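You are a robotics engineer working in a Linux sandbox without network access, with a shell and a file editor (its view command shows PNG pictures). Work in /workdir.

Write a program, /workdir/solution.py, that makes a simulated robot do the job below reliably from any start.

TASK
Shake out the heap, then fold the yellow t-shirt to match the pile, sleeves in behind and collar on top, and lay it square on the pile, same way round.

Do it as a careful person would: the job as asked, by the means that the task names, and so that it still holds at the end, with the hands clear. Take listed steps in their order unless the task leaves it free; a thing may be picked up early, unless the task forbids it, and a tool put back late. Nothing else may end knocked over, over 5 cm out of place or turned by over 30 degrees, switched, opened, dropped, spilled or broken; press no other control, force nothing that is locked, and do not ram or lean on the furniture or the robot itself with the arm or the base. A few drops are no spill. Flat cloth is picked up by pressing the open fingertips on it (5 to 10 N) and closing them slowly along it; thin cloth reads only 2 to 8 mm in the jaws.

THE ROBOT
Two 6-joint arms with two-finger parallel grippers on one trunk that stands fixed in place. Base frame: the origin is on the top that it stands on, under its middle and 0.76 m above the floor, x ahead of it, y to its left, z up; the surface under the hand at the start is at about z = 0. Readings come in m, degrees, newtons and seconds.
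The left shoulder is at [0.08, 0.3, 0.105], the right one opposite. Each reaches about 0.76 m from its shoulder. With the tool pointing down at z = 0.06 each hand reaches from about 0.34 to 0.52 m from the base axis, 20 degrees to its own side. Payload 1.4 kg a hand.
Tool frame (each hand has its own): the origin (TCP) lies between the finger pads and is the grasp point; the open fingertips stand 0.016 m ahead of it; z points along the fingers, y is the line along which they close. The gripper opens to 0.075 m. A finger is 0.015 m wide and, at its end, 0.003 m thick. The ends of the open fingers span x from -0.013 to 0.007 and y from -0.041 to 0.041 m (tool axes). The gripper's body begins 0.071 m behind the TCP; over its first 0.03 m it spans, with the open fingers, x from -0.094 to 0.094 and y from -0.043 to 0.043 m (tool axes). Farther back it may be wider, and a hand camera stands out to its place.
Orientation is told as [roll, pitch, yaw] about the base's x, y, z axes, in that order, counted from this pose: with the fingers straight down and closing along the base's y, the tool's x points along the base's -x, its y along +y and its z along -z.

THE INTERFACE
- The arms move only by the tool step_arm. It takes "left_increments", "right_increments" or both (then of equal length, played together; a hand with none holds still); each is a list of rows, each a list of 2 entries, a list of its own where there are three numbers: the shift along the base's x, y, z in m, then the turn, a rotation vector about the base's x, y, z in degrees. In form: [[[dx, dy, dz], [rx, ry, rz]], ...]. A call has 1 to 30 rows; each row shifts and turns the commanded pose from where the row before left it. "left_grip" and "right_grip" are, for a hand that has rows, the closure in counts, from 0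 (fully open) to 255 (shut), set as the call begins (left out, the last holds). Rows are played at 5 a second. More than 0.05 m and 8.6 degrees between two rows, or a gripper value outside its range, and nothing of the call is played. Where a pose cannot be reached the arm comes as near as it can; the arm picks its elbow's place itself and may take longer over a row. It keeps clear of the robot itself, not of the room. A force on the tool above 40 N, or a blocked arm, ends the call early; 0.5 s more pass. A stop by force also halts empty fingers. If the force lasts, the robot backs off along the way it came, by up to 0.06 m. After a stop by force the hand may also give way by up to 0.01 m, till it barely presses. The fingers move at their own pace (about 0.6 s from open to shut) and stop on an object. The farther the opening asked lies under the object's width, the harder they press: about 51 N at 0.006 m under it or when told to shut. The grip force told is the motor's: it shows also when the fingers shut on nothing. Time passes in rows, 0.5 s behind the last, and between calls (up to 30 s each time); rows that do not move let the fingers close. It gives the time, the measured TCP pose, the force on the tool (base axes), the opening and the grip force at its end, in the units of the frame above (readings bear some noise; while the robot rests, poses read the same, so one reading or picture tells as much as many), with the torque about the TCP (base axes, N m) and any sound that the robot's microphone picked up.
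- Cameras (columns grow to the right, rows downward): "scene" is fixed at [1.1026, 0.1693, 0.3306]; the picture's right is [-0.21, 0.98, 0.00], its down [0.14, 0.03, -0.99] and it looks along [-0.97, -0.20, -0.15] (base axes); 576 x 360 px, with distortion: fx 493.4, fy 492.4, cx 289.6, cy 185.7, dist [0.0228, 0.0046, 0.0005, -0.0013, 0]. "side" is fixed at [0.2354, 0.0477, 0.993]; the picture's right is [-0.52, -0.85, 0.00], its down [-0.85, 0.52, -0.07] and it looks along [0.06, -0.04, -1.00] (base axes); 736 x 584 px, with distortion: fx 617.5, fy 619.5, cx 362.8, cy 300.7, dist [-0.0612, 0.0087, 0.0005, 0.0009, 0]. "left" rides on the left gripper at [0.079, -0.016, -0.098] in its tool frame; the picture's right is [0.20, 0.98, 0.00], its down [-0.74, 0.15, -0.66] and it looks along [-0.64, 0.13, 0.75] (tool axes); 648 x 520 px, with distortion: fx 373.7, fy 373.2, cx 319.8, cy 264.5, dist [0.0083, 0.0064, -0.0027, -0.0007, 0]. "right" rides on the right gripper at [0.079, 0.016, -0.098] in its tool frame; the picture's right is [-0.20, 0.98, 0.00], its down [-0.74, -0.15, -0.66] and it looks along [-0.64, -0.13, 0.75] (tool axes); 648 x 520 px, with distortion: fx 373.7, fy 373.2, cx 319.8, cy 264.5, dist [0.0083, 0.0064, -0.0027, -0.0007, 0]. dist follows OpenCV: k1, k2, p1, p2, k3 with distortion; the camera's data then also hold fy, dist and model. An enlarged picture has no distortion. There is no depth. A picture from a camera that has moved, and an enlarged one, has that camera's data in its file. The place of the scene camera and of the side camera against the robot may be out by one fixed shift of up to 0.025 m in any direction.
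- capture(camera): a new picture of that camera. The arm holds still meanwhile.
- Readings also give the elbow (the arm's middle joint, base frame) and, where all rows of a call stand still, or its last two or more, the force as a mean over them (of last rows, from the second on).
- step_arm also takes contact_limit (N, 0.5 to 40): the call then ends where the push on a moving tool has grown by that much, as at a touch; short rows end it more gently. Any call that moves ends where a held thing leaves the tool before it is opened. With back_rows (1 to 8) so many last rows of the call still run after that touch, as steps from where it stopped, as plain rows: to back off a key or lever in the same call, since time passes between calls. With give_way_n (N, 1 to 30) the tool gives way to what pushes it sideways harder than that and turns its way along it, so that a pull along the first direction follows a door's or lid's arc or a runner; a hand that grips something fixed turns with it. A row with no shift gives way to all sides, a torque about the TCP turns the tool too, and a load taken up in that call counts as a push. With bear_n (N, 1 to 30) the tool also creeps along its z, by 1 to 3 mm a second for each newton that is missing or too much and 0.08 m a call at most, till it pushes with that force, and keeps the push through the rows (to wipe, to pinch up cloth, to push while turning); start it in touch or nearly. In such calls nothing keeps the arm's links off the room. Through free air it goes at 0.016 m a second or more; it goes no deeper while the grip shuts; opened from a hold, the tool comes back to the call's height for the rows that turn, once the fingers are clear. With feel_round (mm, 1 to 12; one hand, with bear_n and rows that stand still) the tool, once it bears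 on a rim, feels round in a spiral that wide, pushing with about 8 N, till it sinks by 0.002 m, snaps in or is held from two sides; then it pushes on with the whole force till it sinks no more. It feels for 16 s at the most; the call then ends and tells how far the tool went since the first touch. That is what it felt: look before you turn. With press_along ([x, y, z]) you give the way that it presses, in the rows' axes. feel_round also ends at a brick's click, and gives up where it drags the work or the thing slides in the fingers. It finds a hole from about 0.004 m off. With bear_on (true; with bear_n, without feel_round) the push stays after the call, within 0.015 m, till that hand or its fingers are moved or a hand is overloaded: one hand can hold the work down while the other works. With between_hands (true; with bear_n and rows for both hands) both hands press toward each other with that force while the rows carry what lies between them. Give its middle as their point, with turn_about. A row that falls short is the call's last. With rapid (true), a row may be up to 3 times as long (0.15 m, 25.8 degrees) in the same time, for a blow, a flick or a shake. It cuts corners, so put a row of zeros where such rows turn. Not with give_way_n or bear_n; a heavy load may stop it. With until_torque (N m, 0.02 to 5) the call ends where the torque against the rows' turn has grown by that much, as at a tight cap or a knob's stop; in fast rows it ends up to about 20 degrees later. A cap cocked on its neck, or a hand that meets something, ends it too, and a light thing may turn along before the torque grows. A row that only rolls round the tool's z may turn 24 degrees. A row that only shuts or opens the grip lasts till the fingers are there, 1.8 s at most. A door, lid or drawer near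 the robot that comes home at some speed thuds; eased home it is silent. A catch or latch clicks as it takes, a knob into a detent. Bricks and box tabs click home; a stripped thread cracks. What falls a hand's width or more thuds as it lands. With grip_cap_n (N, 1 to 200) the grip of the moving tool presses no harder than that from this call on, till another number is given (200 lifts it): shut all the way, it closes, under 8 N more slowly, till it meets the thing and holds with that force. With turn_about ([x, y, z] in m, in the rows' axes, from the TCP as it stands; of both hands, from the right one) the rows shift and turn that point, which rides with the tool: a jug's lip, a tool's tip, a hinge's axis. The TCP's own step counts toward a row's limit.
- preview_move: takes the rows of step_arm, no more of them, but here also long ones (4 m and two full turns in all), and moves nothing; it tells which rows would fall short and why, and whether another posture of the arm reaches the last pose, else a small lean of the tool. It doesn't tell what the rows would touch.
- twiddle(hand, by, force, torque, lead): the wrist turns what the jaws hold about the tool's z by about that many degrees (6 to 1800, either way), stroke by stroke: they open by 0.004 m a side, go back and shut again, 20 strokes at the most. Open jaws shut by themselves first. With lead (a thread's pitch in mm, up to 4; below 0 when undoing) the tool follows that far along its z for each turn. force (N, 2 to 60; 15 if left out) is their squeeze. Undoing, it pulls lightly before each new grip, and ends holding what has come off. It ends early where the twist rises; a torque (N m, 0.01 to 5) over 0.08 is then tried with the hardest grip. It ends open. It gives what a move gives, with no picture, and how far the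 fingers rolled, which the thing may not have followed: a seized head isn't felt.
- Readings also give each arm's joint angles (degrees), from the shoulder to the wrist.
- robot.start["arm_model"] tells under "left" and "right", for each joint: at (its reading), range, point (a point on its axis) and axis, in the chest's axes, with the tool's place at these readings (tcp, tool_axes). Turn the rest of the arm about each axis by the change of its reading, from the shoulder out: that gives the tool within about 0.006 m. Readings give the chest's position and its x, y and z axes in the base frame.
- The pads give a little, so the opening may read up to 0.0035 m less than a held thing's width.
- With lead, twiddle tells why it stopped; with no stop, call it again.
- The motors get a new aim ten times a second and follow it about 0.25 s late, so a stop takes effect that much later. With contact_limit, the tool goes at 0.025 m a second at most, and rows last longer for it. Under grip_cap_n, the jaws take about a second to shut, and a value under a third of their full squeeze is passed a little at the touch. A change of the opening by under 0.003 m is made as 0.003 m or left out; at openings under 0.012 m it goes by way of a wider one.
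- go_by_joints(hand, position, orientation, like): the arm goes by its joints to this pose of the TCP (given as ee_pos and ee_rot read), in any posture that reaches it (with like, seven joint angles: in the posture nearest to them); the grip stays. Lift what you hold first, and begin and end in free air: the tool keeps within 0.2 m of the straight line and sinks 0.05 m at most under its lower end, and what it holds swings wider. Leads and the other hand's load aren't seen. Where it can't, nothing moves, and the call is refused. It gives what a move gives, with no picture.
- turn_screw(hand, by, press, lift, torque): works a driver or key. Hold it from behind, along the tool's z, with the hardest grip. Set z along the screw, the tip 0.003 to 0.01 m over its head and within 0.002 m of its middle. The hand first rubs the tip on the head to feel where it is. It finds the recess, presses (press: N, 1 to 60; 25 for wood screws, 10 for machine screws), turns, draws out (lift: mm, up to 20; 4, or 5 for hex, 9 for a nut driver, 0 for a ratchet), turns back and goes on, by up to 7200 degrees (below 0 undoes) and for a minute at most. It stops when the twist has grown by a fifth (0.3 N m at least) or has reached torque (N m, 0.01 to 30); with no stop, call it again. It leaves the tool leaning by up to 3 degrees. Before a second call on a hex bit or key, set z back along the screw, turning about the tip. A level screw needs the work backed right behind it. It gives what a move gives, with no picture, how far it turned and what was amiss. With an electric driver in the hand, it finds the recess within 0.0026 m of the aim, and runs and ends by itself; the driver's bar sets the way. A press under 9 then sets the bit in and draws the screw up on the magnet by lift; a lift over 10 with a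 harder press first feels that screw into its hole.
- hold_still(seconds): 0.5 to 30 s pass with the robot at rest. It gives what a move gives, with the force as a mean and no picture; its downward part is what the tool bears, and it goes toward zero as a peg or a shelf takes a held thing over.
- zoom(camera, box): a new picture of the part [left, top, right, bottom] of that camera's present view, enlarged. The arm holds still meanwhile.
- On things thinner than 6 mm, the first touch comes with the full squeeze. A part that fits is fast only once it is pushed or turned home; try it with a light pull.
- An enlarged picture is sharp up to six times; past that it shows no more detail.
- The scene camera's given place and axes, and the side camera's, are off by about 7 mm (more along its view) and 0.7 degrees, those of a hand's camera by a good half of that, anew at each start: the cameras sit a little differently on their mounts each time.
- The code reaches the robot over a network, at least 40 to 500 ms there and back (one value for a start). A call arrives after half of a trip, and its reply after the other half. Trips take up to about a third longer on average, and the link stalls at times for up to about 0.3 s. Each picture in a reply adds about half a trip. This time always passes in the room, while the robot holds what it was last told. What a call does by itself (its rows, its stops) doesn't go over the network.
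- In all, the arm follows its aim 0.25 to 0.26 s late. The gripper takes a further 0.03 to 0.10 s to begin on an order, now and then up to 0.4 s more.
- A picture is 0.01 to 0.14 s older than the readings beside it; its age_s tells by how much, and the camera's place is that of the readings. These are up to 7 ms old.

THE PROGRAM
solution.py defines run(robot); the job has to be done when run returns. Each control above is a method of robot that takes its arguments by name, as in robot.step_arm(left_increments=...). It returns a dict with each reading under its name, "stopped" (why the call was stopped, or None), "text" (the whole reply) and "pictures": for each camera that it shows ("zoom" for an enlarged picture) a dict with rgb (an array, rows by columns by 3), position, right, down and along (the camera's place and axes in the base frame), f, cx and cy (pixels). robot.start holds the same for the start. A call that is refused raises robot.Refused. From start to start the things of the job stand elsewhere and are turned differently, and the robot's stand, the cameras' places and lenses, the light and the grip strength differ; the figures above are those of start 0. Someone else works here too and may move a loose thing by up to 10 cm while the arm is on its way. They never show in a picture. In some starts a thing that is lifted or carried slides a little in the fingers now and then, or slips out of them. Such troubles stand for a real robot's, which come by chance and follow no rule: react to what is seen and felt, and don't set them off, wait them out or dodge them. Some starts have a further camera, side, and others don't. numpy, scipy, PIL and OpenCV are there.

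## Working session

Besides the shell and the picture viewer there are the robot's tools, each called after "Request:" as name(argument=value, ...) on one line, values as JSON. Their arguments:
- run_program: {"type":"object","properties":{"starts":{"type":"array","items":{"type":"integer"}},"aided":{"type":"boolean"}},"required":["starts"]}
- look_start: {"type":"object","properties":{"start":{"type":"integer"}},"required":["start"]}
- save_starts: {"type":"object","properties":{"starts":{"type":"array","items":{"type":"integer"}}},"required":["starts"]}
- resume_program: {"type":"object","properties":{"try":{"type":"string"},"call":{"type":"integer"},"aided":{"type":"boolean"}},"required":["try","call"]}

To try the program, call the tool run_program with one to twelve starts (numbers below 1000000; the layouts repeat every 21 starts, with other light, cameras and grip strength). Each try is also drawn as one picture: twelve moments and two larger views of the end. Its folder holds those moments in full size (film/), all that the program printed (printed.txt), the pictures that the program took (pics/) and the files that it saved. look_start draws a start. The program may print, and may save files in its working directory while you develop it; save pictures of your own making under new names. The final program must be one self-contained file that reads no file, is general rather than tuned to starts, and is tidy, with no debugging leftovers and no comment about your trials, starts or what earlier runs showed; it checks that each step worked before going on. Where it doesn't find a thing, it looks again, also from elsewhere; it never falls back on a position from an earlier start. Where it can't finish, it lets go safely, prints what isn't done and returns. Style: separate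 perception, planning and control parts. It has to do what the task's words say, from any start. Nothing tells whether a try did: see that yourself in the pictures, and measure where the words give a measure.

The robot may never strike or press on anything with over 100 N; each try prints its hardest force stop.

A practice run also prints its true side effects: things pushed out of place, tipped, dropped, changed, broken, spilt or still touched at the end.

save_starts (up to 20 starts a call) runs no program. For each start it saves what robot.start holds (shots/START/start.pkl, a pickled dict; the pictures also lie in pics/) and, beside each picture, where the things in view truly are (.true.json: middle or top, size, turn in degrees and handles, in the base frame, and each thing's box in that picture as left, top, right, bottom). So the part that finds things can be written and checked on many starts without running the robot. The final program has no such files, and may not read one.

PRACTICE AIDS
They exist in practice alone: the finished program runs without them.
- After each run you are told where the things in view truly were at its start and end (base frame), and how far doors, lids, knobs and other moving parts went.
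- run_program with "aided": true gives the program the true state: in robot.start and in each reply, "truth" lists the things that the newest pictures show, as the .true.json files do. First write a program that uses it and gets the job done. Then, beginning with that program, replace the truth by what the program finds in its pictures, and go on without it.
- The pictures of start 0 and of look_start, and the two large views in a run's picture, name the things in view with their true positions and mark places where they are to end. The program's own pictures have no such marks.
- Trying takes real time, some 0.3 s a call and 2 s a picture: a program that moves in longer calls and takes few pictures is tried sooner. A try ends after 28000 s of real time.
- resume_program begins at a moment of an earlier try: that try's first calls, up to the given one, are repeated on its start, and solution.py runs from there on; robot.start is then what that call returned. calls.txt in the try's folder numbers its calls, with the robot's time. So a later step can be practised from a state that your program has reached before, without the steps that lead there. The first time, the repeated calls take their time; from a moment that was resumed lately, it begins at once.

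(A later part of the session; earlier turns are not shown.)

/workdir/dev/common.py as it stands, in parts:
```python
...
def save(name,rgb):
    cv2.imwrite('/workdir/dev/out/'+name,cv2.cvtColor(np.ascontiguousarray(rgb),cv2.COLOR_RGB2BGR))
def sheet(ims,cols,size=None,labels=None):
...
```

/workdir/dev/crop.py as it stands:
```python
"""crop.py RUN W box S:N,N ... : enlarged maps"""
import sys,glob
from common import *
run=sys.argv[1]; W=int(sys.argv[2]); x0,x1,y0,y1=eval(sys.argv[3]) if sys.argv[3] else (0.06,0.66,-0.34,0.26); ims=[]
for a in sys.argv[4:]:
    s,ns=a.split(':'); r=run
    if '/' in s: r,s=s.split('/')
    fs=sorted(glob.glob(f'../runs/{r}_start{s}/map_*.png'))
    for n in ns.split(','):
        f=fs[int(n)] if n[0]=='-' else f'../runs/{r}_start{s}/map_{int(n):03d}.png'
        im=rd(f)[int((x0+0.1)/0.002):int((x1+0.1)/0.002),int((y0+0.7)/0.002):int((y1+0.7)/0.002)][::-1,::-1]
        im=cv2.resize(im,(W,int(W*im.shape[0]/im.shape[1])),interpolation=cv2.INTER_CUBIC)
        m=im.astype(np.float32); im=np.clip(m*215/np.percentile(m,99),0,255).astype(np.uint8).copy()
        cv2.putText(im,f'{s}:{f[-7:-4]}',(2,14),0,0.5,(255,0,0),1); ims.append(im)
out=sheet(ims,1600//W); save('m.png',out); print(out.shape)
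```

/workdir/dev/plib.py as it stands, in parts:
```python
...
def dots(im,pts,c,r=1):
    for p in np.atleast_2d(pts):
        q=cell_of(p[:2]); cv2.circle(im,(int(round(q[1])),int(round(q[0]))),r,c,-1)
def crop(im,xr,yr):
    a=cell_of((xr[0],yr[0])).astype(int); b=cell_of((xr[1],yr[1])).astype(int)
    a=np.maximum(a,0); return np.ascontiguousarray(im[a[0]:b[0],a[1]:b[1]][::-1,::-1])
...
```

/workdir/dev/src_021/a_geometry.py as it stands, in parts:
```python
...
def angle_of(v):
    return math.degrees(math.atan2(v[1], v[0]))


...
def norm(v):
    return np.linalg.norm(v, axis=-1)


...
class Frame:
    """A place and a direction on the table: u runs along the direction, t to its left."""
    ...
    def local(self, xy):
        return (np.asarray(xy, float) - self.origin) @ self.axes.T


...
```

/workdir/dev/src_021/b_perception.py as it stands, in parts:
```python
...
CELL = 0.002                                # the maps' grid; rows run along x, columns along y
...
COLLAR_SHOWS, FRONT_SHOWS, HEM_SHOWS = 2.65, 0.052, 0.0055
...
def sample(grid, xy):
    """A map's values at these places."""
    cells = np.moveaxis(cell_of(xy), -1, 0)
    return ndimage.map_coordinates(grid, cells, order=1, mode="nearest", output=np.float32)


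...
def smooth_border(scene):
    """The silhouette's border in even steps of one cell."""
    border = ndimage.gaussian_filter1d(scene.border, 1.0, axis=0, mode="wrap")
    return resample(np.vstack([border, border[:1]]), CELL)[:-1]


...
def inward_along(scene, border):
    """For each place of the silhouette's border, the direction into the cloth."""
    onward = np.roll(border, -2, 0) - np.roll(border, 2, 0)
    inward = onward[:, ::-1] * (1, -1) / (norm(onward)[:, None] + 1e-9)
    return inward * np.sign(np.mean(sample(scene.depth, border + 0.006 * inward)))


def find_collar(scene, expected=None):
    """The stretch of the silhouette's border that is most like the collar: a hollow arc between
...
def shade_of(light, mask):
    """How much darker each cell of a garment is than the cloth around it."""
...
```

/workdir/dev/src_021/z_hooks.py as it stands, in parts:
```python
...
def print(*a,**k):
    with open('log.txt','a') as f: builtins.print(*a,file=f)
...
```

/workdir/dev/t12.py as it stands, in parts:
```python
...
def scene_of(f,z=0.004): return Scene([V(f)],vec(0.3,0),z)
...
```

View /workdir/dev/out/m.png

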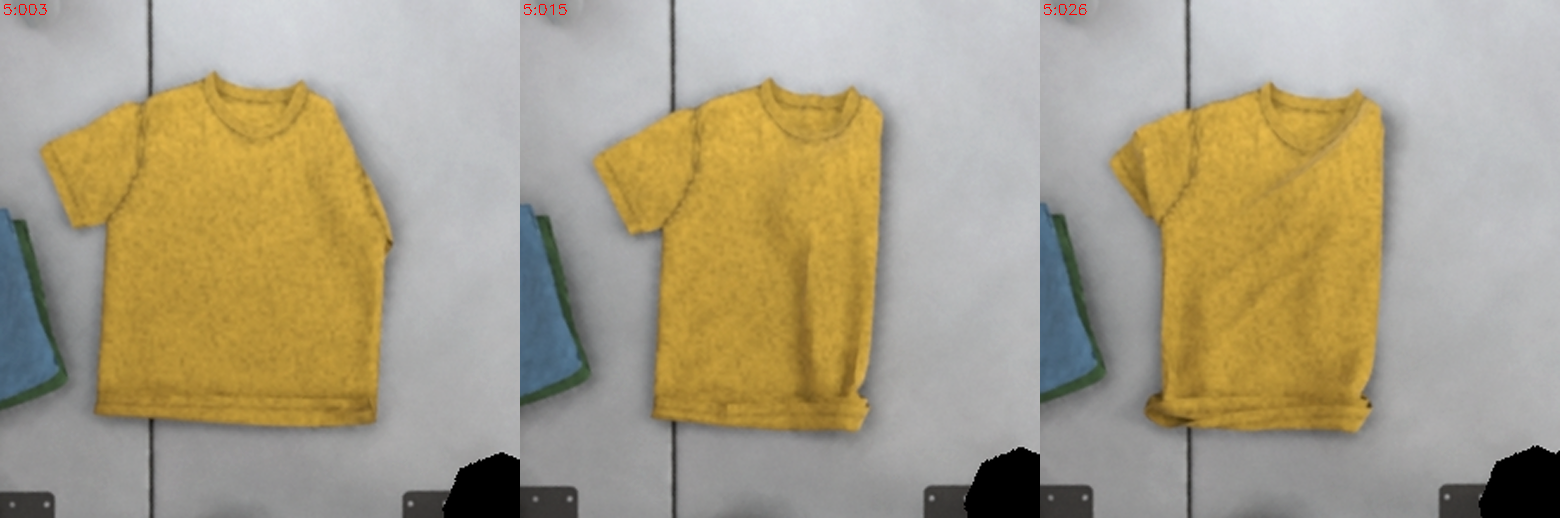

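```bash
cd /workdir/dev; python3 crop.py 021 320 "(0.06,0.62,-0.3,0.32)" 10:15,29,43,57,71 11:16,31,45,59,70 19:15,29 13:15,30,49,64,79 18:15,29,54; for s in 10 11 19 13 18; do echo == $s;  grep -E "MOVE|pinch.*g0.0(0| )" ../runs/021_start$s/log.txt | sed 's/cpu [0-9.]*//; s/t=.*|l3 .* \(g[0-9.]*\) |/\1 /; s/r3 .* g/g/' | cut -c1-130; done
```

```text
(1152, 1600, 3)
== 10
    MOVE draw    {'r': [[0.24,-0.01,0.0,156.06,4.19,-0.02],[0.32,-0.29,0.02,93.37,0.9,-4.31]]}
[9] pinch   t=12.4 w=99 |g0.0042  
    MOVE shake    {'l': [[0.26,0.04,0.0,1.34,0.08,-0.02],[0.19,0.11,0.01,-0.69,-9.84,-2.34]],'r': [[0.27,-0.2,0.0,1.37,0.01,0.0],[
[21] pinch   g0.0038 g0.0032  
    MOVE shake    {'l': [[0.21,0.12,0.0,-4.4,-1.0,-0.0],[0.2,0.1,0.01,-3.01,-11.04,-3.01]],'r': [[0.19,-0.12,0.0,-5.35,-0.39,0.0],
[35] pinch   g0.0038 g0.0038  
    MOVE shake    {'l': [[0.21,0.11,0.0,-3.53,-0.06,0.0],[0.19,0.11,0.01,0.01,-10.65,-3.21]],'r': [[0.2,-0.14,0.0,-4.19,-0.95,-0.0
[49] pinch   g0.0042 g0.0035  
    MOVE shake    {'l': [[0.18,0.09,0.0,2.97,1.52,-0.01],[0.2,0.11,0.01,-2.29,-13.69,-3.49]],'r': [[0.2,-0.14,0.0,2.09,-2.4,0.01],
[63] pinch   g0.0038 g0.0035  
    MOVE shake-hem    {'l': [[0.53,0.09,0.0,-45.53,19.56,0.03],[0.17,0.11,0.01,-48.36,7.54,-5.67]],'r': [[0.53,-0.14,0.0,44.27,15.
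[77] pinch   g0.0019 g0.0042  
    MOVE shake-hem    {'l': [[0.19,0.11,0.0,-50.59,15.87,0.03],[0.17,0.12,0.01,-45.85,0.43,-1.61]],'r': [[0.17,-0.14,0.0,31.57,-5.
[92] pinch   g0.0048 g0.0035  
    MOVE tuck    {'r': [[0.48,-0.12,0.0,-7.52,28.59,0.09],[0.48,-0.15,0.01,-15.64,8.18,32.06]],'l': [[0.16,-0.08,0.0,-7.68,7.99,-0
[106] pinch   g0.0051 g0.0032  
== 11
    MOVE draw    {'r': [[0.19,0.04,0.0,26.87,27.34,-0.05],[0.38,-0.12,0.02,105.0,0.01,-0.47]]}
[10] pinch   t=18.1 w=201 |g0.004  
    MOVE shake    {'l': [[0.35,0.19,0.0,-4.97,4.61,0.0],[0.2,0.1,0.01,-14.64,-9.23,-6.16]],'r': [[0.33,-0.04,0.0,-4.5,2.84,0.01],[
[22] pinch   g0.004 g0.0036  
    MOVE shake    {'l': [[0.2,0.11,0.0,-12.09,-2.93,-0.03],[0.15,0.1,0.01,-7.21,-18.52,-6.26]],'r': [[0.14,-0.11,0.0,-13.57,2.65,0
[37] pinch   g0.0061 g0.0039  
    MOVE shake    {'l': [[0.15,0.11,0.0,-6.71,-5.78,-0.06],[0.18,0.08,0.01,-10.05,-15.18,-4.72]],'r': [[0.12,-0.11,0.0,-9.5,4.99,0
[51] pinch   g0.0062 g0.0039  
    MOVE draw    {'r': [[0.23,-0.19,0.0,18.03,0.62,-0.05],[0.26,-0.13,0.02,84.0,0.0,-0.0]]}
[64] pinch   t=148.4 w=1560 |g0.0021  
    MOVE shake    {'l': [[0.24,0.23,0.0,3.69,-2.0,-0.0],[0.3,0.17,0.01,-23.99,-14.61,-0.03]],'r': [[0.26,-0.11,0.0,3.69,1.59,0.38]
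[76] pinch   g0.0036 g0.0062  
    MOVE shake-hem    {'l': [[0.29,0.15,0.0,-16.65,15.96,0.04],[0.22,0.19,0.01,-97.96,3.65,13.99]],'r': [[0.54,-0.02,0.0,152.57,-1
[91] pinch   g0.0039 g0.003  
== 19
    MOVE draw    {'r': [[0.28,-0.02,0.0,146.68,3.43,-0.04],[0.32,-0.27,0.02,90.12,0.28,-1.14]]}
[9] pinch   t=13.2 w=118 |g0.004  
    MOVE shake    {'l': [[0.27,0.08,0.0,5.64,0.0,0.0],[0.2,0.11,0.01,0.75,-11.7,-3.8]],'r': [[0.29,-0.18,0.0,5.64,0.0,0.0],[0.2,-0
[21] pinch   g0.0046 g0.0046  
    MOVE shake-hem    {'l': [[0.45,0.01,0.0,-146.91,0.15,0.04],[0.19,0.15,0.01,-83.75,16.6,-1.98]],'r': [[0.23,-0.15,0.0,24.83,10.
[35] pinch   g0.0037 g0.0046  
    MOVE tuck    {'r': [[0.19,-0.19,0.0,81.67,-1.9,-0.0],[0.17,-0.18,0.01,90.87,-11.7,0.89]],'l': [[0.24,0.14,0.0,79.25,3.3,0.04],
[50] pinch   g0.0022 g0.0055  
    MOVE tuck    {'r': [[0.28,-0.23,0.0,-83.99,0.0,-0.0],[0.24,-0.24,0.01,-83.47,0.94,11.75]],'l': [[0.24,0.12,0.0,-83.99,0.0,0.0]
[61] pinch   g0.0053 g0.0026  
== 13
    MOVE draw    {'r': [[0.15,-0.01,0.0,31.68,8.53,0.01],[0.37,-0.17,0.02,120.0,0.0,-0.0]]}
[9] pinch   t=12.5 w=84 |g0.0041  
    MOVE shake    {'l': [[0.24,0.22,0.0,12.89,3.48,-0.03],[0.23,0.19,0.01,-23.89,-6.94,-1.44]],'r': [[0.32,-0.13,0.0,12.92,0.0,0.0
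[21] pinch   g0.002 g0.006  
    MOVE shake    {'l': [[0.32,-0.14,0.0,-89.52,32.03,-0.03],[0.16,0.08,0.01,-17.39,-12.68,-8.39]],'r': [[0.1,-0.14,0.0,-29.57,4.1
    MOVE shake    {'l': [[0.24,0.16,0.0,-28.35,7.8,-0.04],[0.25,0.17,0.01,-27.37,-3.91,-1.17]],'r': [[0.1,-0.14,0.0,-28.85,0.0,0.0
[41] pinch   g0.0027 g0.0049  
    MOVE shake    {'l': [[0.08,-0.12,0.0,31.48,-4.75,-0.1],[0.18,0.1,0.01,-20.25,-9.83,-5.45]],'r': [[0.32,-0.15,0.0,80.17,7.86,-0
[55] pinch   g0.007 g0.0037  
    MOVE shake    {'l': [[0.17,0.11,0.0,-16.18,2.69,-0.0],[0.18,0.1,0.01,-20.72,-8.85,-5.9]],'r': [[0.11,-0.12,0.0,-17.27,3.41,0.0
[70] pinch   g0.0053 g0.0037  
    MOVE shake    {'l': [[0.17,0.09,0.0,-13.66,-5.1,0.29],[0.18,0.1,0.01,-20.79,-14.19,-0.69]],'r': [[0.11,-0.15,0.0,-10.13,4.07,0
[85] pinch   g0.0037 g0.0039  
    MOVE shake    {'l': [[0.21,0.12,0.0,-33.82,4.81,-0.03],[0.16,0.08,0.01,-17.47,-12.93,-8.58]],'r': [[0.1,-0.07,0.0,-34.0,-4.64,
[100] pinch   g0.0043 g0.0039  
== 18
    MOVE draw    {'r': [[0.26,0.05,0.0,-9.54,24.53,-0.17],[0.32,-0.19,0.02,90.0,0.0,-0.0]]}
[9] pinch   t=10.8 w=92 |g0.0041  
    MOVE shake    {'l': [[0.27,0.13,0.0,2.51,0.11,-0.0],[0.17,0.11,0.01,-2.88,-10.27,-4.27]],'r': [[0.28,-0.12,0.0,2.54,0.01,0.0],
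[21] pinch   g0.0024 g0.0035  
    MOVE draw    {'r': [[0.24,-0.18,0.0,22.87,2.97,-0.0],[0.31,-0.2,0.02,90.08,0.14,-0.32]]}
[34] pinch   t=72.9 w=850 |g0.0035  
    MOVE shake    {'l': [[0.22,0.11,0.0,13.53,3.44,-0.01],[0.14,0.04,0.01,20.9,-14.79,-0.54]],'r': [[0.29,-0.19,0.0,14.64,0.01,-0.
[46] pinch   g0.003 g0.0067  
    MOVE shake    {'l': [[0.19,0.08,0.0,9.96,2.04,0.0],[0.14,0.05,0.01,21.0,-15.0,-0.0]],'r': [[0.25,-0.23,0.0,11.7,-3.47,-0.0],[0
[60] pinch   g0.0054 g0.0073  
    MOVE draw    {'r': [[0.11,0.02,0.0,-37.58,0.61,0.06],[0.32,-0.19,0.02,90.0,0.0,-0.0]]}
[73] pinch   t=167.2 w=1796 |g0.0062  
    MOVE shake    {'l': [[0.19,0.01,0.0,31.86,0.0,0.0],[0.15,0.09,0.01,1.72,-14.51,-5.38]],'r': [[0.31,-0.18,0.0,31.86,0.0,0.0],[0
[85] pinch   g0.003 g0.0046  
    MOVE shake    {'l': [[0.15,0.07,0.0,2.35,5.9,-0.03],[0.15,0.08,0.01,2.39,-14.76,-6.57]],'r': [[0.15,-0.14,0.0,-1.7,-8.57,0.04]
[99] pinch   g0.0041 g0.0046  
```

View /workdir/dev/out/m.png

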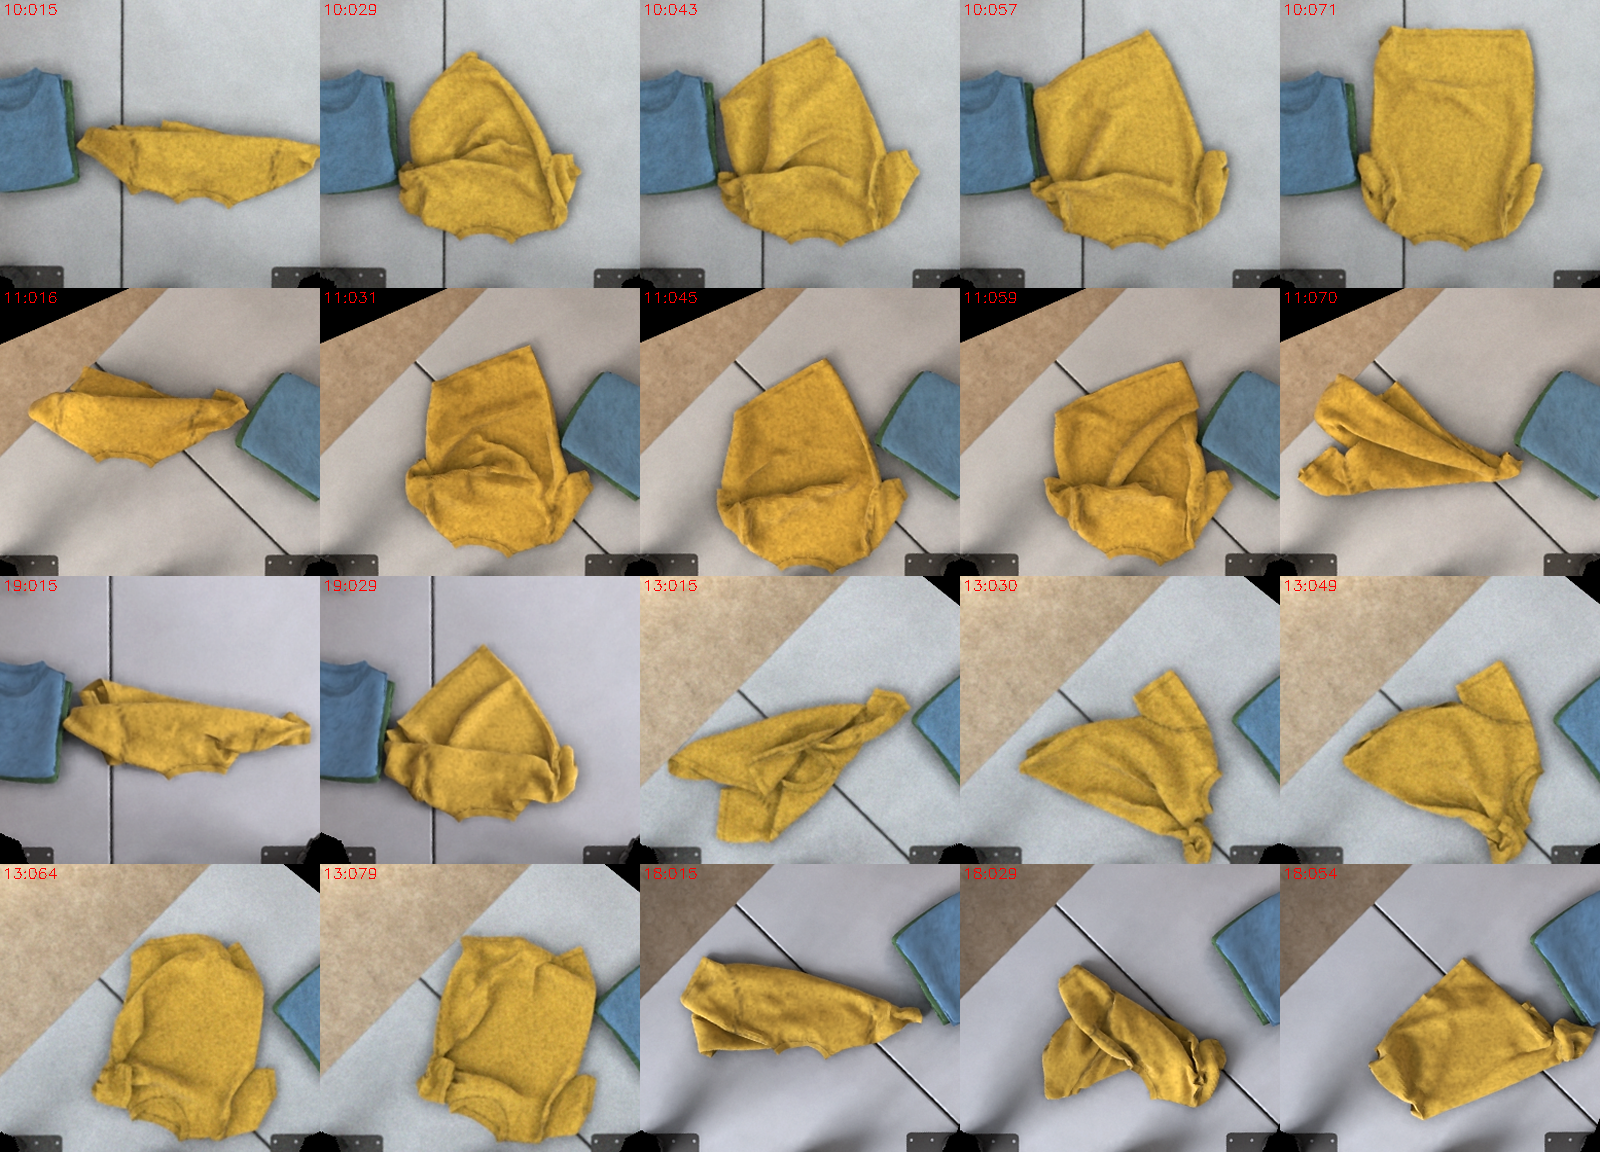

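```bash
cd /workdir/dev; python3 story.py 010 all 160 "(0.0,0.7,-0.42,0.4)" "slice(1,6)" x; cp out/m.png out/m1.png; python3 story.py 009 all 160 "(0.0,0.7,-0.42,0.4)" "slice(1,6)" x; cp out/m.png out/m2.png
```

```text
(810, 1600, 3)
(675, 1600, 3)
```

View /workdir/dev/out/m1.png

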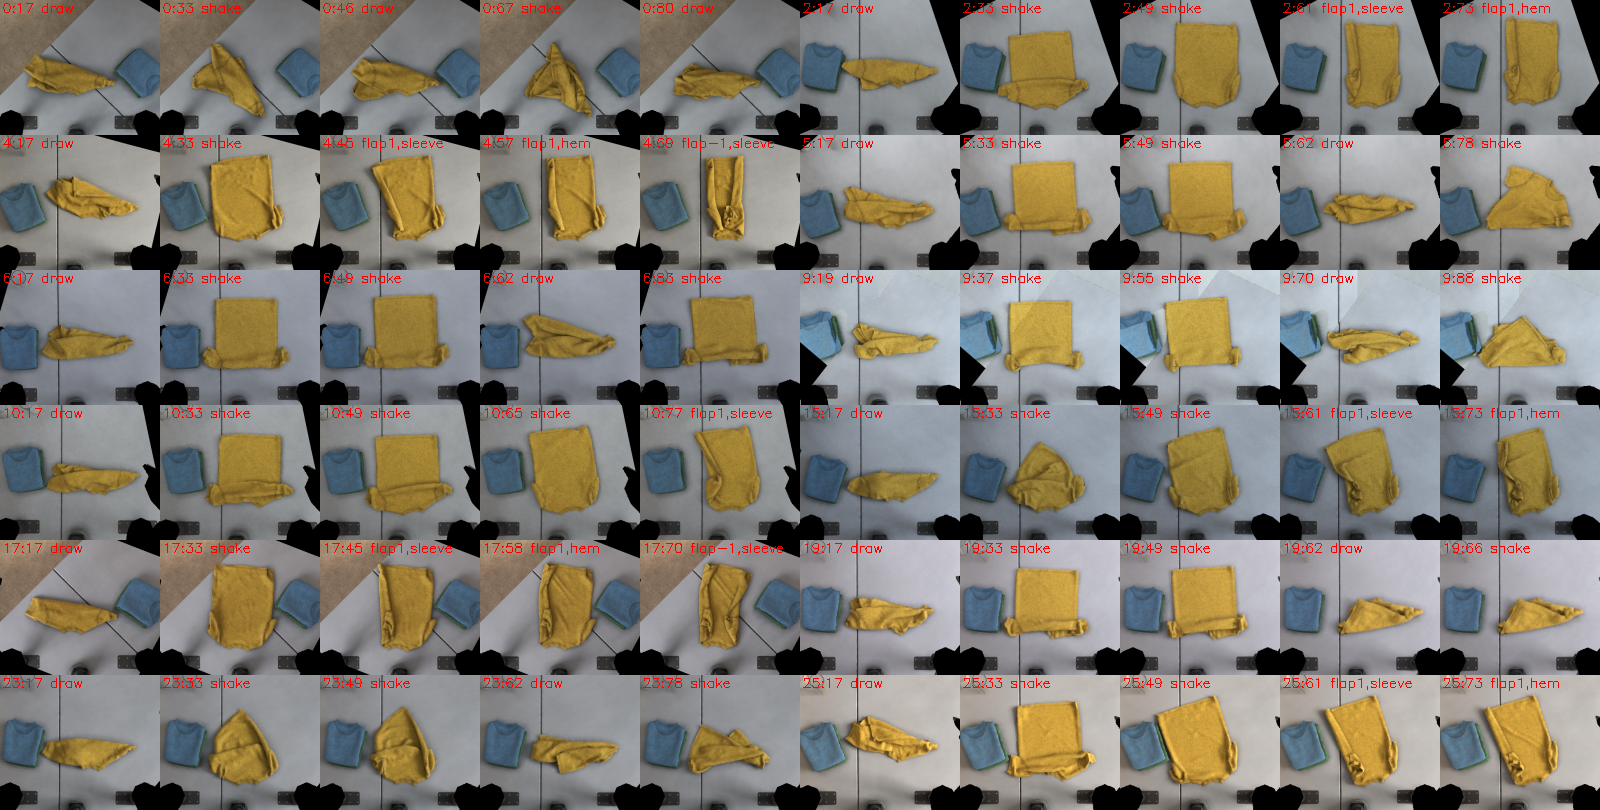

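View /workdir/dev/out/m2.png

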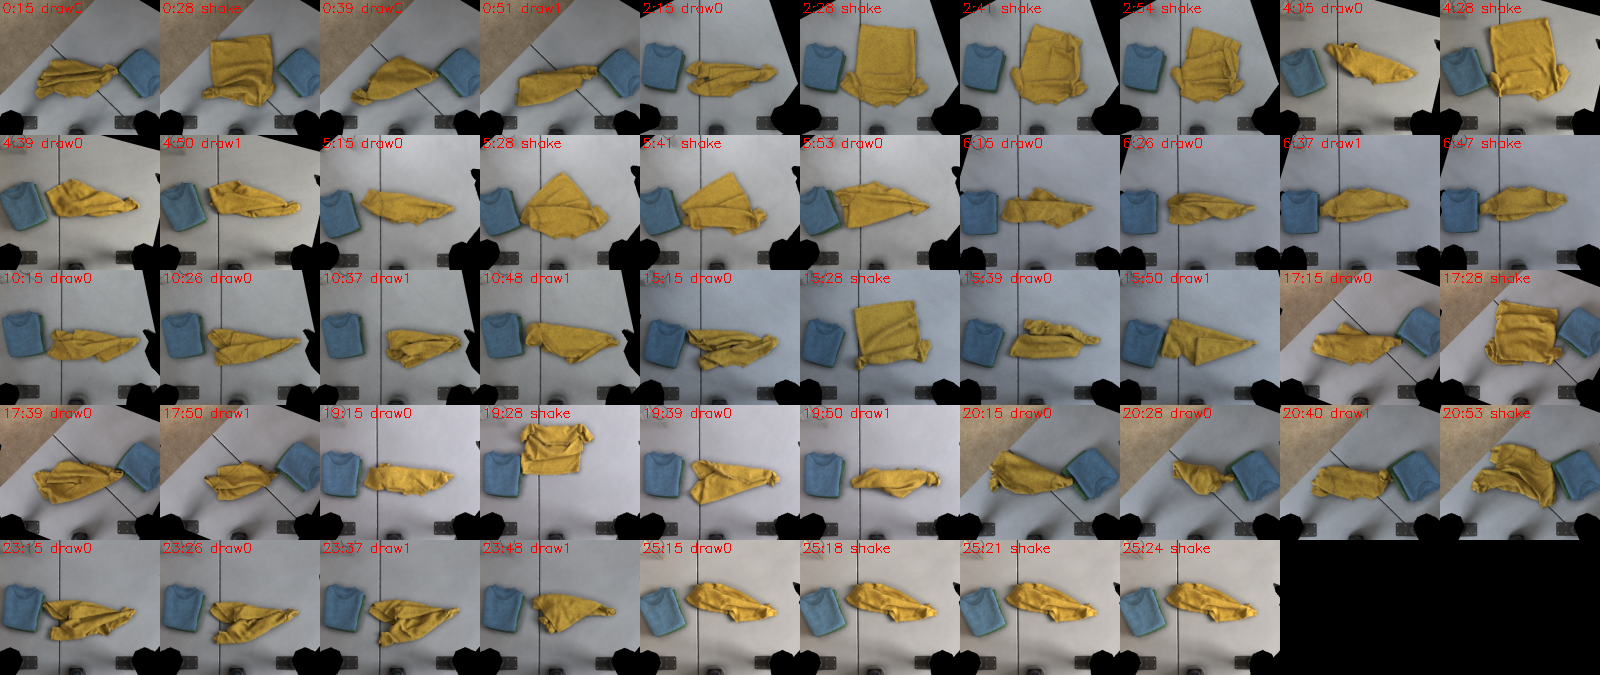

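```bash
cd /workdir/dev; cat t12.py plib.py common.py; for r in 005 006 007 008 009 010 021; do echo $r $(ls ../runs/${r}_start*/map_* 2>/dev/null | wc -l); done
```

```text
from plib import *
class V:
    name='side'
    def __init__(s,f): s.rgb=cv2.imread(f)[...,::-1].copy(); s.labels=classify(s.rgb); s.labels[s.rgb.sum(2)==0]=UNSEEN
    def laid(s,im,z,smooth=False): return im
    def steepness(s): return np.ones(MAP_SHAPE)
def scene_of(f,z=0.004): return Scene([V(f)],vec(0.3,0),z)
if __name__=='__main__':
    ims=[]
    for f in sorted(glob.glob('../runs/010_*/map*.png')+glob.glob('../runs/009_*/map*.png')):
        sc=scene_of(f)
        if sc.shirt is None or sc.area<0.075: continue
        h=find_hem(sc); im=sc.views[0].rgb.copy(); dots(im,h.frame.world(HEM_OUTLINE),(255,0,0)); im=cv2.resize(crop(im,(0.05,0.7),(-0.36,0.29)),(133,133),interpolation=cv2.INTER_AREA); cv2.putText(im,'%.1f'%(h.misfit*1000),(2,14),0,0.5,(0,0,255),2); ims.append((h.misfit,im))
    ims.sort(key=lambda r:r[0]); print(len(ims)); save('m.png',sheet([i for m,i in ims if m>0.0015][:72],12))
import sys,glob,json,time
sys.path.insert(0,'/workdir/dev')
from common import *
for f in sorted(glob.glob('/workdir/dev/src/[a-e]_*.py')): exec(compile(open(f).read(),f,'exec'))
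def canvas(scene,z=0.004):
    im=np.zeros(MAP_SHAPE+(3,),np.uint8); best=np.zeros(MAP_SHAPE)
    for v in scene.views:
        m=np.where(v.laid(v.labels,z)==UNSEEN,0,v.steepness()+(v.name=='side')); b=m>best
        im[b]=v.laid(v.rgb,z,True)[b]; best[b]=m[b]
    return im
def dots(im,pts,c,r=1):
    for p in np.atleast_2d(pts):
        q=cell_of(p[:2]); cv2.circle(im,(int(round(q[1])),int(round(q[0]))),r,c,-1)
def crop(im,xr,yr):
    a=cell_of((xr[0],yr[0])).astype(int); b=cell_of((xr[1],yr[1])).astype(int)
    a=np.maximum(a,0); return np.ascontiguousarray(im[a[0]:b[0],a[1]:b[1]][::-1,::-1])
PAL=np.array([[0,0,0],[150,90,40],[200,200,200],[255,220,0],[0,80,255],[0,160,0]],np.uint8)
import pickle, json, numpy as np, cv2, os
def load(s):
    return pickle.load(open(f'/workdir/shots/{s}/start.pkl','rb'))
def truth(s,cam='side'):
    return json.load(open(f'/workdir/shots/{s}/pics/000_{cam}.true.json'))['things']
def save(name,rgb):
    cv2.imwrite('/workdir/dev/out/'+name,cv2.cvtColor(np.ascontiguousarray(rgb),cv2.COLOR_RGB2BGR))
def sheet(ims,cols,size=None,labels=None):
    if size is None: size=ims[0].shape[1::-1]
    rows=(len(ims)+cols-1)//cols
    out=np.zeros((rows*size[1],cols*size[0],3),np.uint8)
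    for i,im in enumerate(ims):
        if im.ndim==2: im=np.dstack([im]*3)
        t=cv2.resize(im,size,interpolation=cv2.INTER_AREA)
        if labels is not None: cv2.putText(t,str(labels[i]),(4,16),0,0.55,(255,0,0),2)
        out[i//cols*size[1]:(i//cols+1)*size[1],i%cols*size[0]:(i%cols+1)*size[0]]=t
    return out
def project(p,X):
    X=np.asarray(X,float); d=X-p['position']
    z=d@p['along']; x=(d@p['right'])/z; y=(d@p['down'])/z
    if p.get('dist') is not None:
        k1,k2,p1,p2,k3=p['dist']; r2=x*x+y*y
        s=1+k1*r2+k2*r2*r2+k3*r2**3
        x,y=x*s+2*p1*x*y+p2*(r2+2*x*x), y*s+p1*(r2+2*y*y)+2*p2*x*y
    return np.stack([p['f']*x+p['cx'],p.get('fy',p['f'])*y+p['cy']],-1)
def topview(p,z=0,xr=(-0.2,0.8),yr=(-0.75,0.75),res=0.003):
    xs=np.arange(xr[1],xr[0],-res); ys=np.arange(yr[1],yr[0],-res)
    Y,X=np.meshgrid(ys,xs)
    uv=project(p,np.stack([X,Y,np.full_like(X,z)],-1)).astype(np.float32)
    return cv2.remap(p['rgb'],uv[...,0],uv[...,1],cv2.INTER_LINEAR)
def rd(path):
    return cv2.cvtColor(cv2.imread(path),cv2.COLOR_BGR2RGB)
def pic(path):
    j=json.load(open(path[:-4]+'.json')); p={k:(np.array(v) if isinstance(v,list) else v) for k,v in j.items()}; p['rgb']=rd(path); return p
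005 0
006 0
007 0
008 50
009 60
010 114
021 103
```

```bash
cd /workdir/dev; cat > t13.py <<'E'
from t12 import *
Edge = namedtuple("Edge", "ends inward length stitch square")
def straight_edges(scene, shortest=0.15):
    border, shade = smooth_border(scene), shade_of(scene.light, scene.shirt)
    inward = inward_along(scene, border)
    polygon = cv2.approxPolyDP(border.astype(np.float32), 0.007, True)[:, 0]
    knots = sorted(norm(border - p).argmin() for p in polygon)
    edges = []
    for k, first in enumerate(knots):
        for last in np.roll(knots, -k)[1:5]:
            index = np.arange(first, first + (last - first) % len(border) + 1) % len(border)
            ends = border[[first, last]]
            length, chord = norm(ends[1] - ends[0]), Frame(ends[0], angle_of(ends[1] - ends[0]))
            if not shortest < length < 0.46 or np.abs(chord.local(border[index])[:, 1]).max() > 0.05 * length:
                continue
            into = chord.axes[1] * np.sign(inward[index].sum(0) @ chord.axes[1])
            lines = np.array([np.percentile(sample(shade, border[index[5:-5]] + d * into), 40) for d in np.arange(0.008, 0.034, 0.001)])
            beyond = border[[first - 15, (last + 15) % len(border)]] - ends
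            square = (beyond @ into) / norm(beyond)
            edges.append(Edge(ends, into, length, lines, square))
    return edges
if __name__=='__main__':
    ims=[];P=[]
    for f in sorted(glob.glob('../runs/021_*/map*.png')+glob.glob('../runs/010_*/map*.png')):
        sc=scene_of(f)
        if sc.shirt is None or sc.area<0.06 or sc.area>0.2: continue
        es=[e for e in straight_edges(sc) if e.square.min()>0.3]
        if not es: continue
        es.sort(key=lambda e:-e.stitch[4:20].max())
        im=sc.views[0].rgb.copy(); e=es[0]; P.append(e.stitch)
        dots(im,e.ends,(255,0,0),4)
        im=cv2.resize(crop(im,(0.03,0.68),(-0.36,0.29)),(133,133),interpolation=cv2.INTER_AREA); cv2.putText(im,'%.0f %.0f'%(e.stitch[4:20].max()*1000,8+e.stitch.argmax()),(2,14),0,0.45,(0,0,255),1); ims.append((-e.stitch[4:20].max(),im))
    ims.sort(key=lambda r:r[0]); print(len(ims)); save('m.png',sheet([i for m,i in ims][:132],12)); print(np.round(np.median(P,0)*1000))
E
time python3 t13.py
```

```text
122
[-17. -11.  -5.   1.   5.   3.  -3.  -8. -13. -15. -17. -14. -16. -15.
 -13. -12. -11. -11. -12. -11. -12. -11. -10. -10.  -9.  -9.]
real	0m17.490s
user	0m17.410s
sys	0m0.514s
```

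View /workdir/dev/out/m.png

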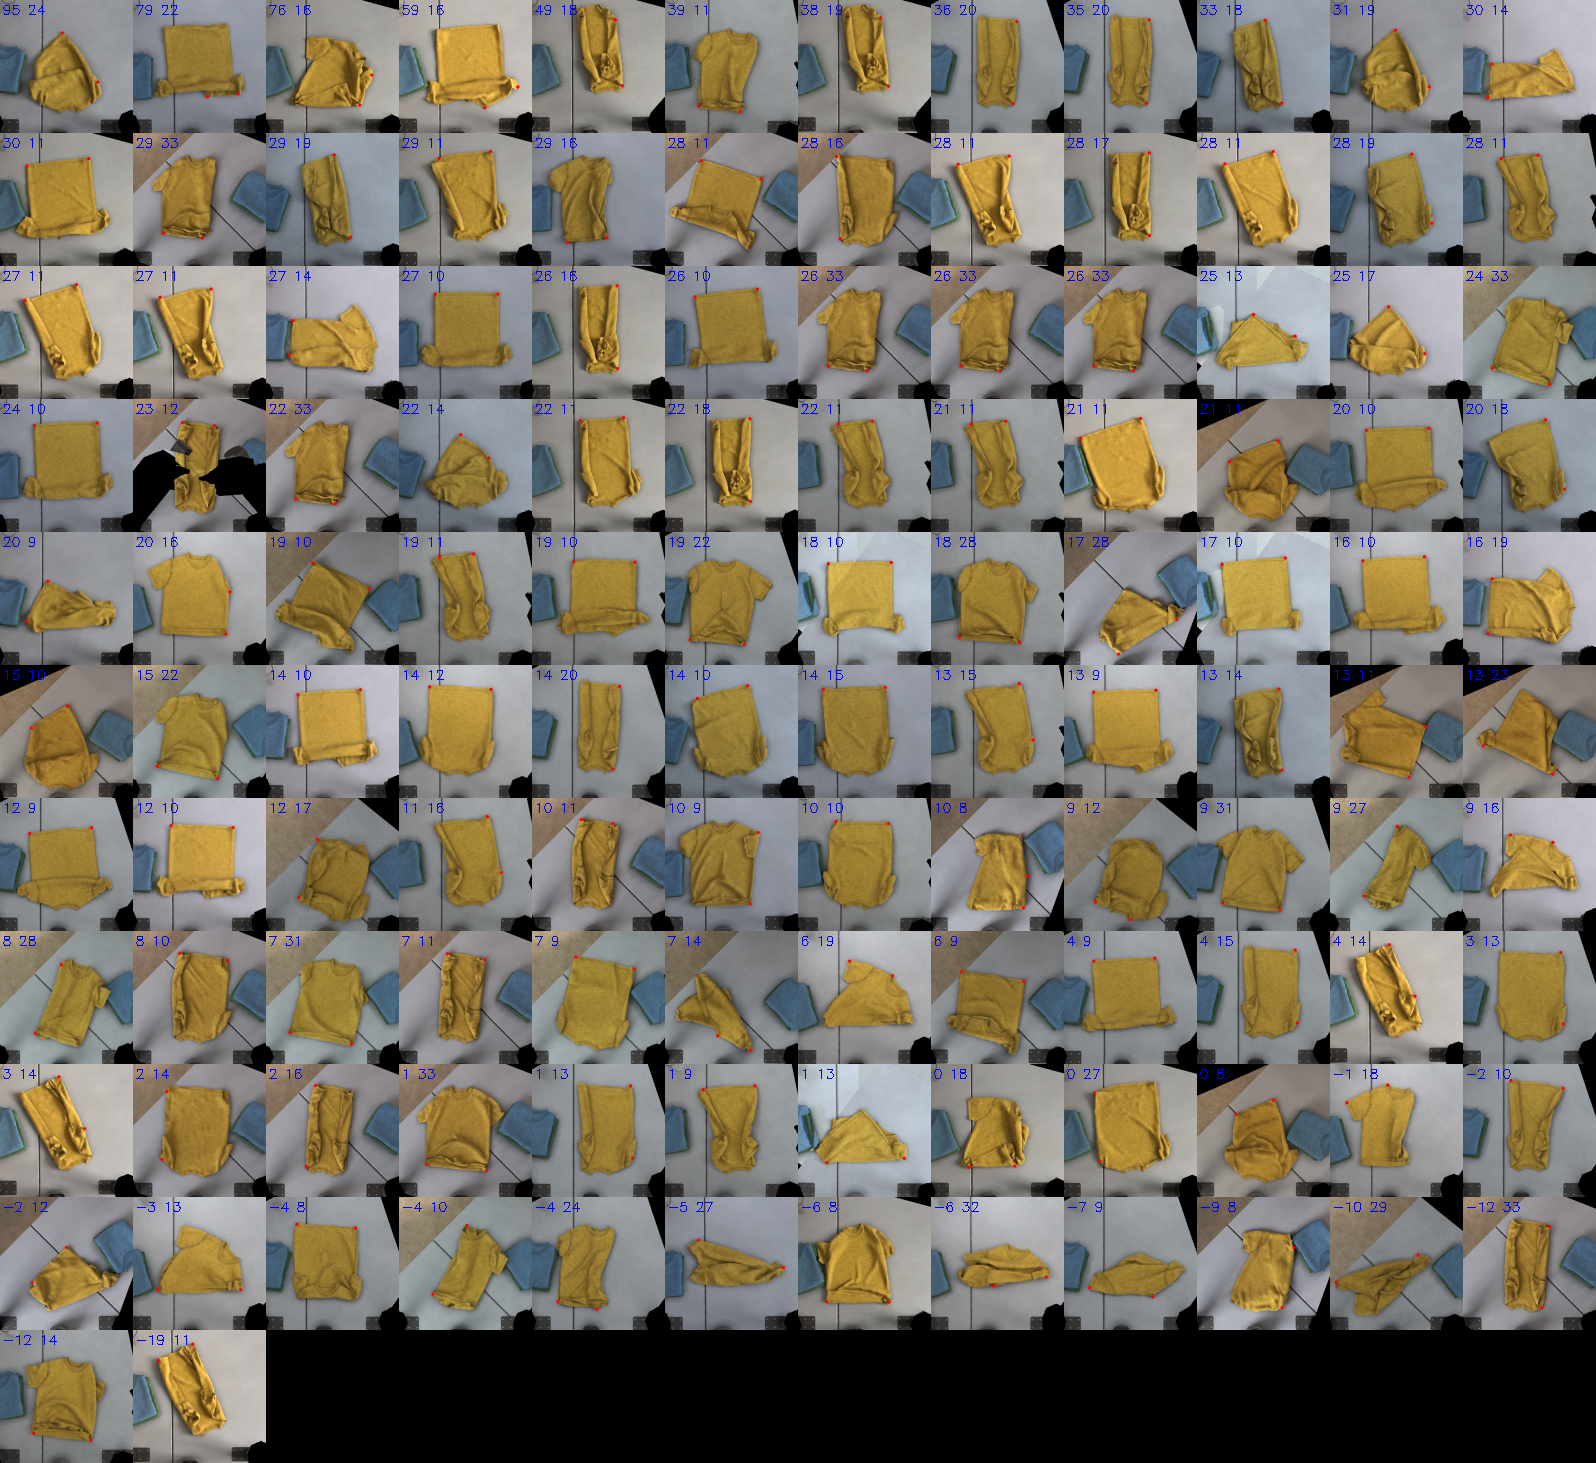

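```bash
cd /workdir/dev; cat > t13.py <<'E'
from t12 import *
Edge = namedtuple("Edge", "merit ends inward")
def straight_edges(scene):
    """The straight stretches of the silhouette's border, each with how like the hem it is."""
    border, shade = smooth_border(scene), shade_of(scene.light, scene.shirt)
    inward = inward_along(scene, border)
    polygon = cv2.approxPolyDP(border.astype(np.float32), 0.006, True)[:, 0]
    edges = []
    for first, last in itertools.permutations([norm(border - p).argmin() for p in polygon], 2):
        index = (first + np.arange((last - first) % len(border) + 1)) % len(border)
        ends = border[[first, last]]
        length, chord = norm(ends[1] - ends[0]), Frame(ends[0], angle_of(ends[1] - ends[0]))
        crooked = np.abs(chord.local(border[index])[:, 1]).max()
        if not 0.2 < length < 0.36 or crooked > 0.03 or len(index) * CELL > 1.2 * length:
            continue
        into = chord.axes[1] * np.sign(inward[index].sum(0) @ chord.axes[1])
        beyond = border[[first - 18, (last + 18) % len(border)]] - ends
        turns = np.degrees(np.arctan2(beyond @ into, (beyond @ chord.axes[0]) * (-1, 1)))
        stitch = max(np.median(sample(shade, border[index[5:-5]] + d * into)) for d in (0.009, 0.0105, 0.012, 0.0135))
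        merit = (np.clip(turns / 80, -1, 1).sum() - abs(length - 0.29) / 0.2 - crooked / 0.04
                 + 0.5 * np.clip(stitch / 0.02, 0, 1))
        edges.append(Edge(merit, ends, into))
    return edges
def find_hem(scene, collar):
    def merit(edge):
        if collar is None: return edge.merit
        u,t=collar.frame.local(edge.ends.mean(0))
        return edge.merit + np.clip((u-0.27)/0.08,-2,0.5)
    return max((e._replace(merit=merit(e)) for e in straight_edges(scene)),default=None,key=lambda e:e.merit)
if __name__=='__main__':
    ims=[];P=[]
    for f in sorted(glob.glob('../runs/021_*/map*.png')+glob.glob('../runs/010_*/map*.png')+glob.glob('../runs/009_*/map*.png')+glob.glob('../runs/008_*/map*.png')):
        n=int(f[-7:-4]); L=open(f.rsplit('/',1)[0]+'/log.txt').read().split('LOOK %d '%n)[0].split('LOOK')[-1]
        if 'shake' not in L or 'carry' not in L: continue
        sc=scene_of(f)
        if sc.shirt is None or sc.area>0.2: continue
        c=find_collar(sc); c=c if c.merit>COLLAR_SHOWS else None
        e=find_hem(sc,c); im=sc.views[0].rgb.copy()
        if e: dots(im,e.ends,(255,0,0),5)
        if c: dots(im,c.frame.origin,(0,255,0) if c.front>FRONT_SHOWS else (0,0,255),5)
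        m=e.merit if e else -9
        im=cv2.resize(crop(im,(0.03,0.68),(-0.36,0.29)),(133,133),interpolation=cv2.INTER_AREA); cv2.putText(im,'%.2f %.0f'%(m,sc.area*1000),(2,14),0,0.45,(0,0,255),1); ims.append((-m,im))
    ims.sort(key=lambda r:r[0]); print(len(ims)); save('m.png',sheet([i for m,i in ims][:132],12))
E
time python3 t13.py
```

```text
95
real	0m14.717s
user	0m14.841s
sys	0m0.237s
```

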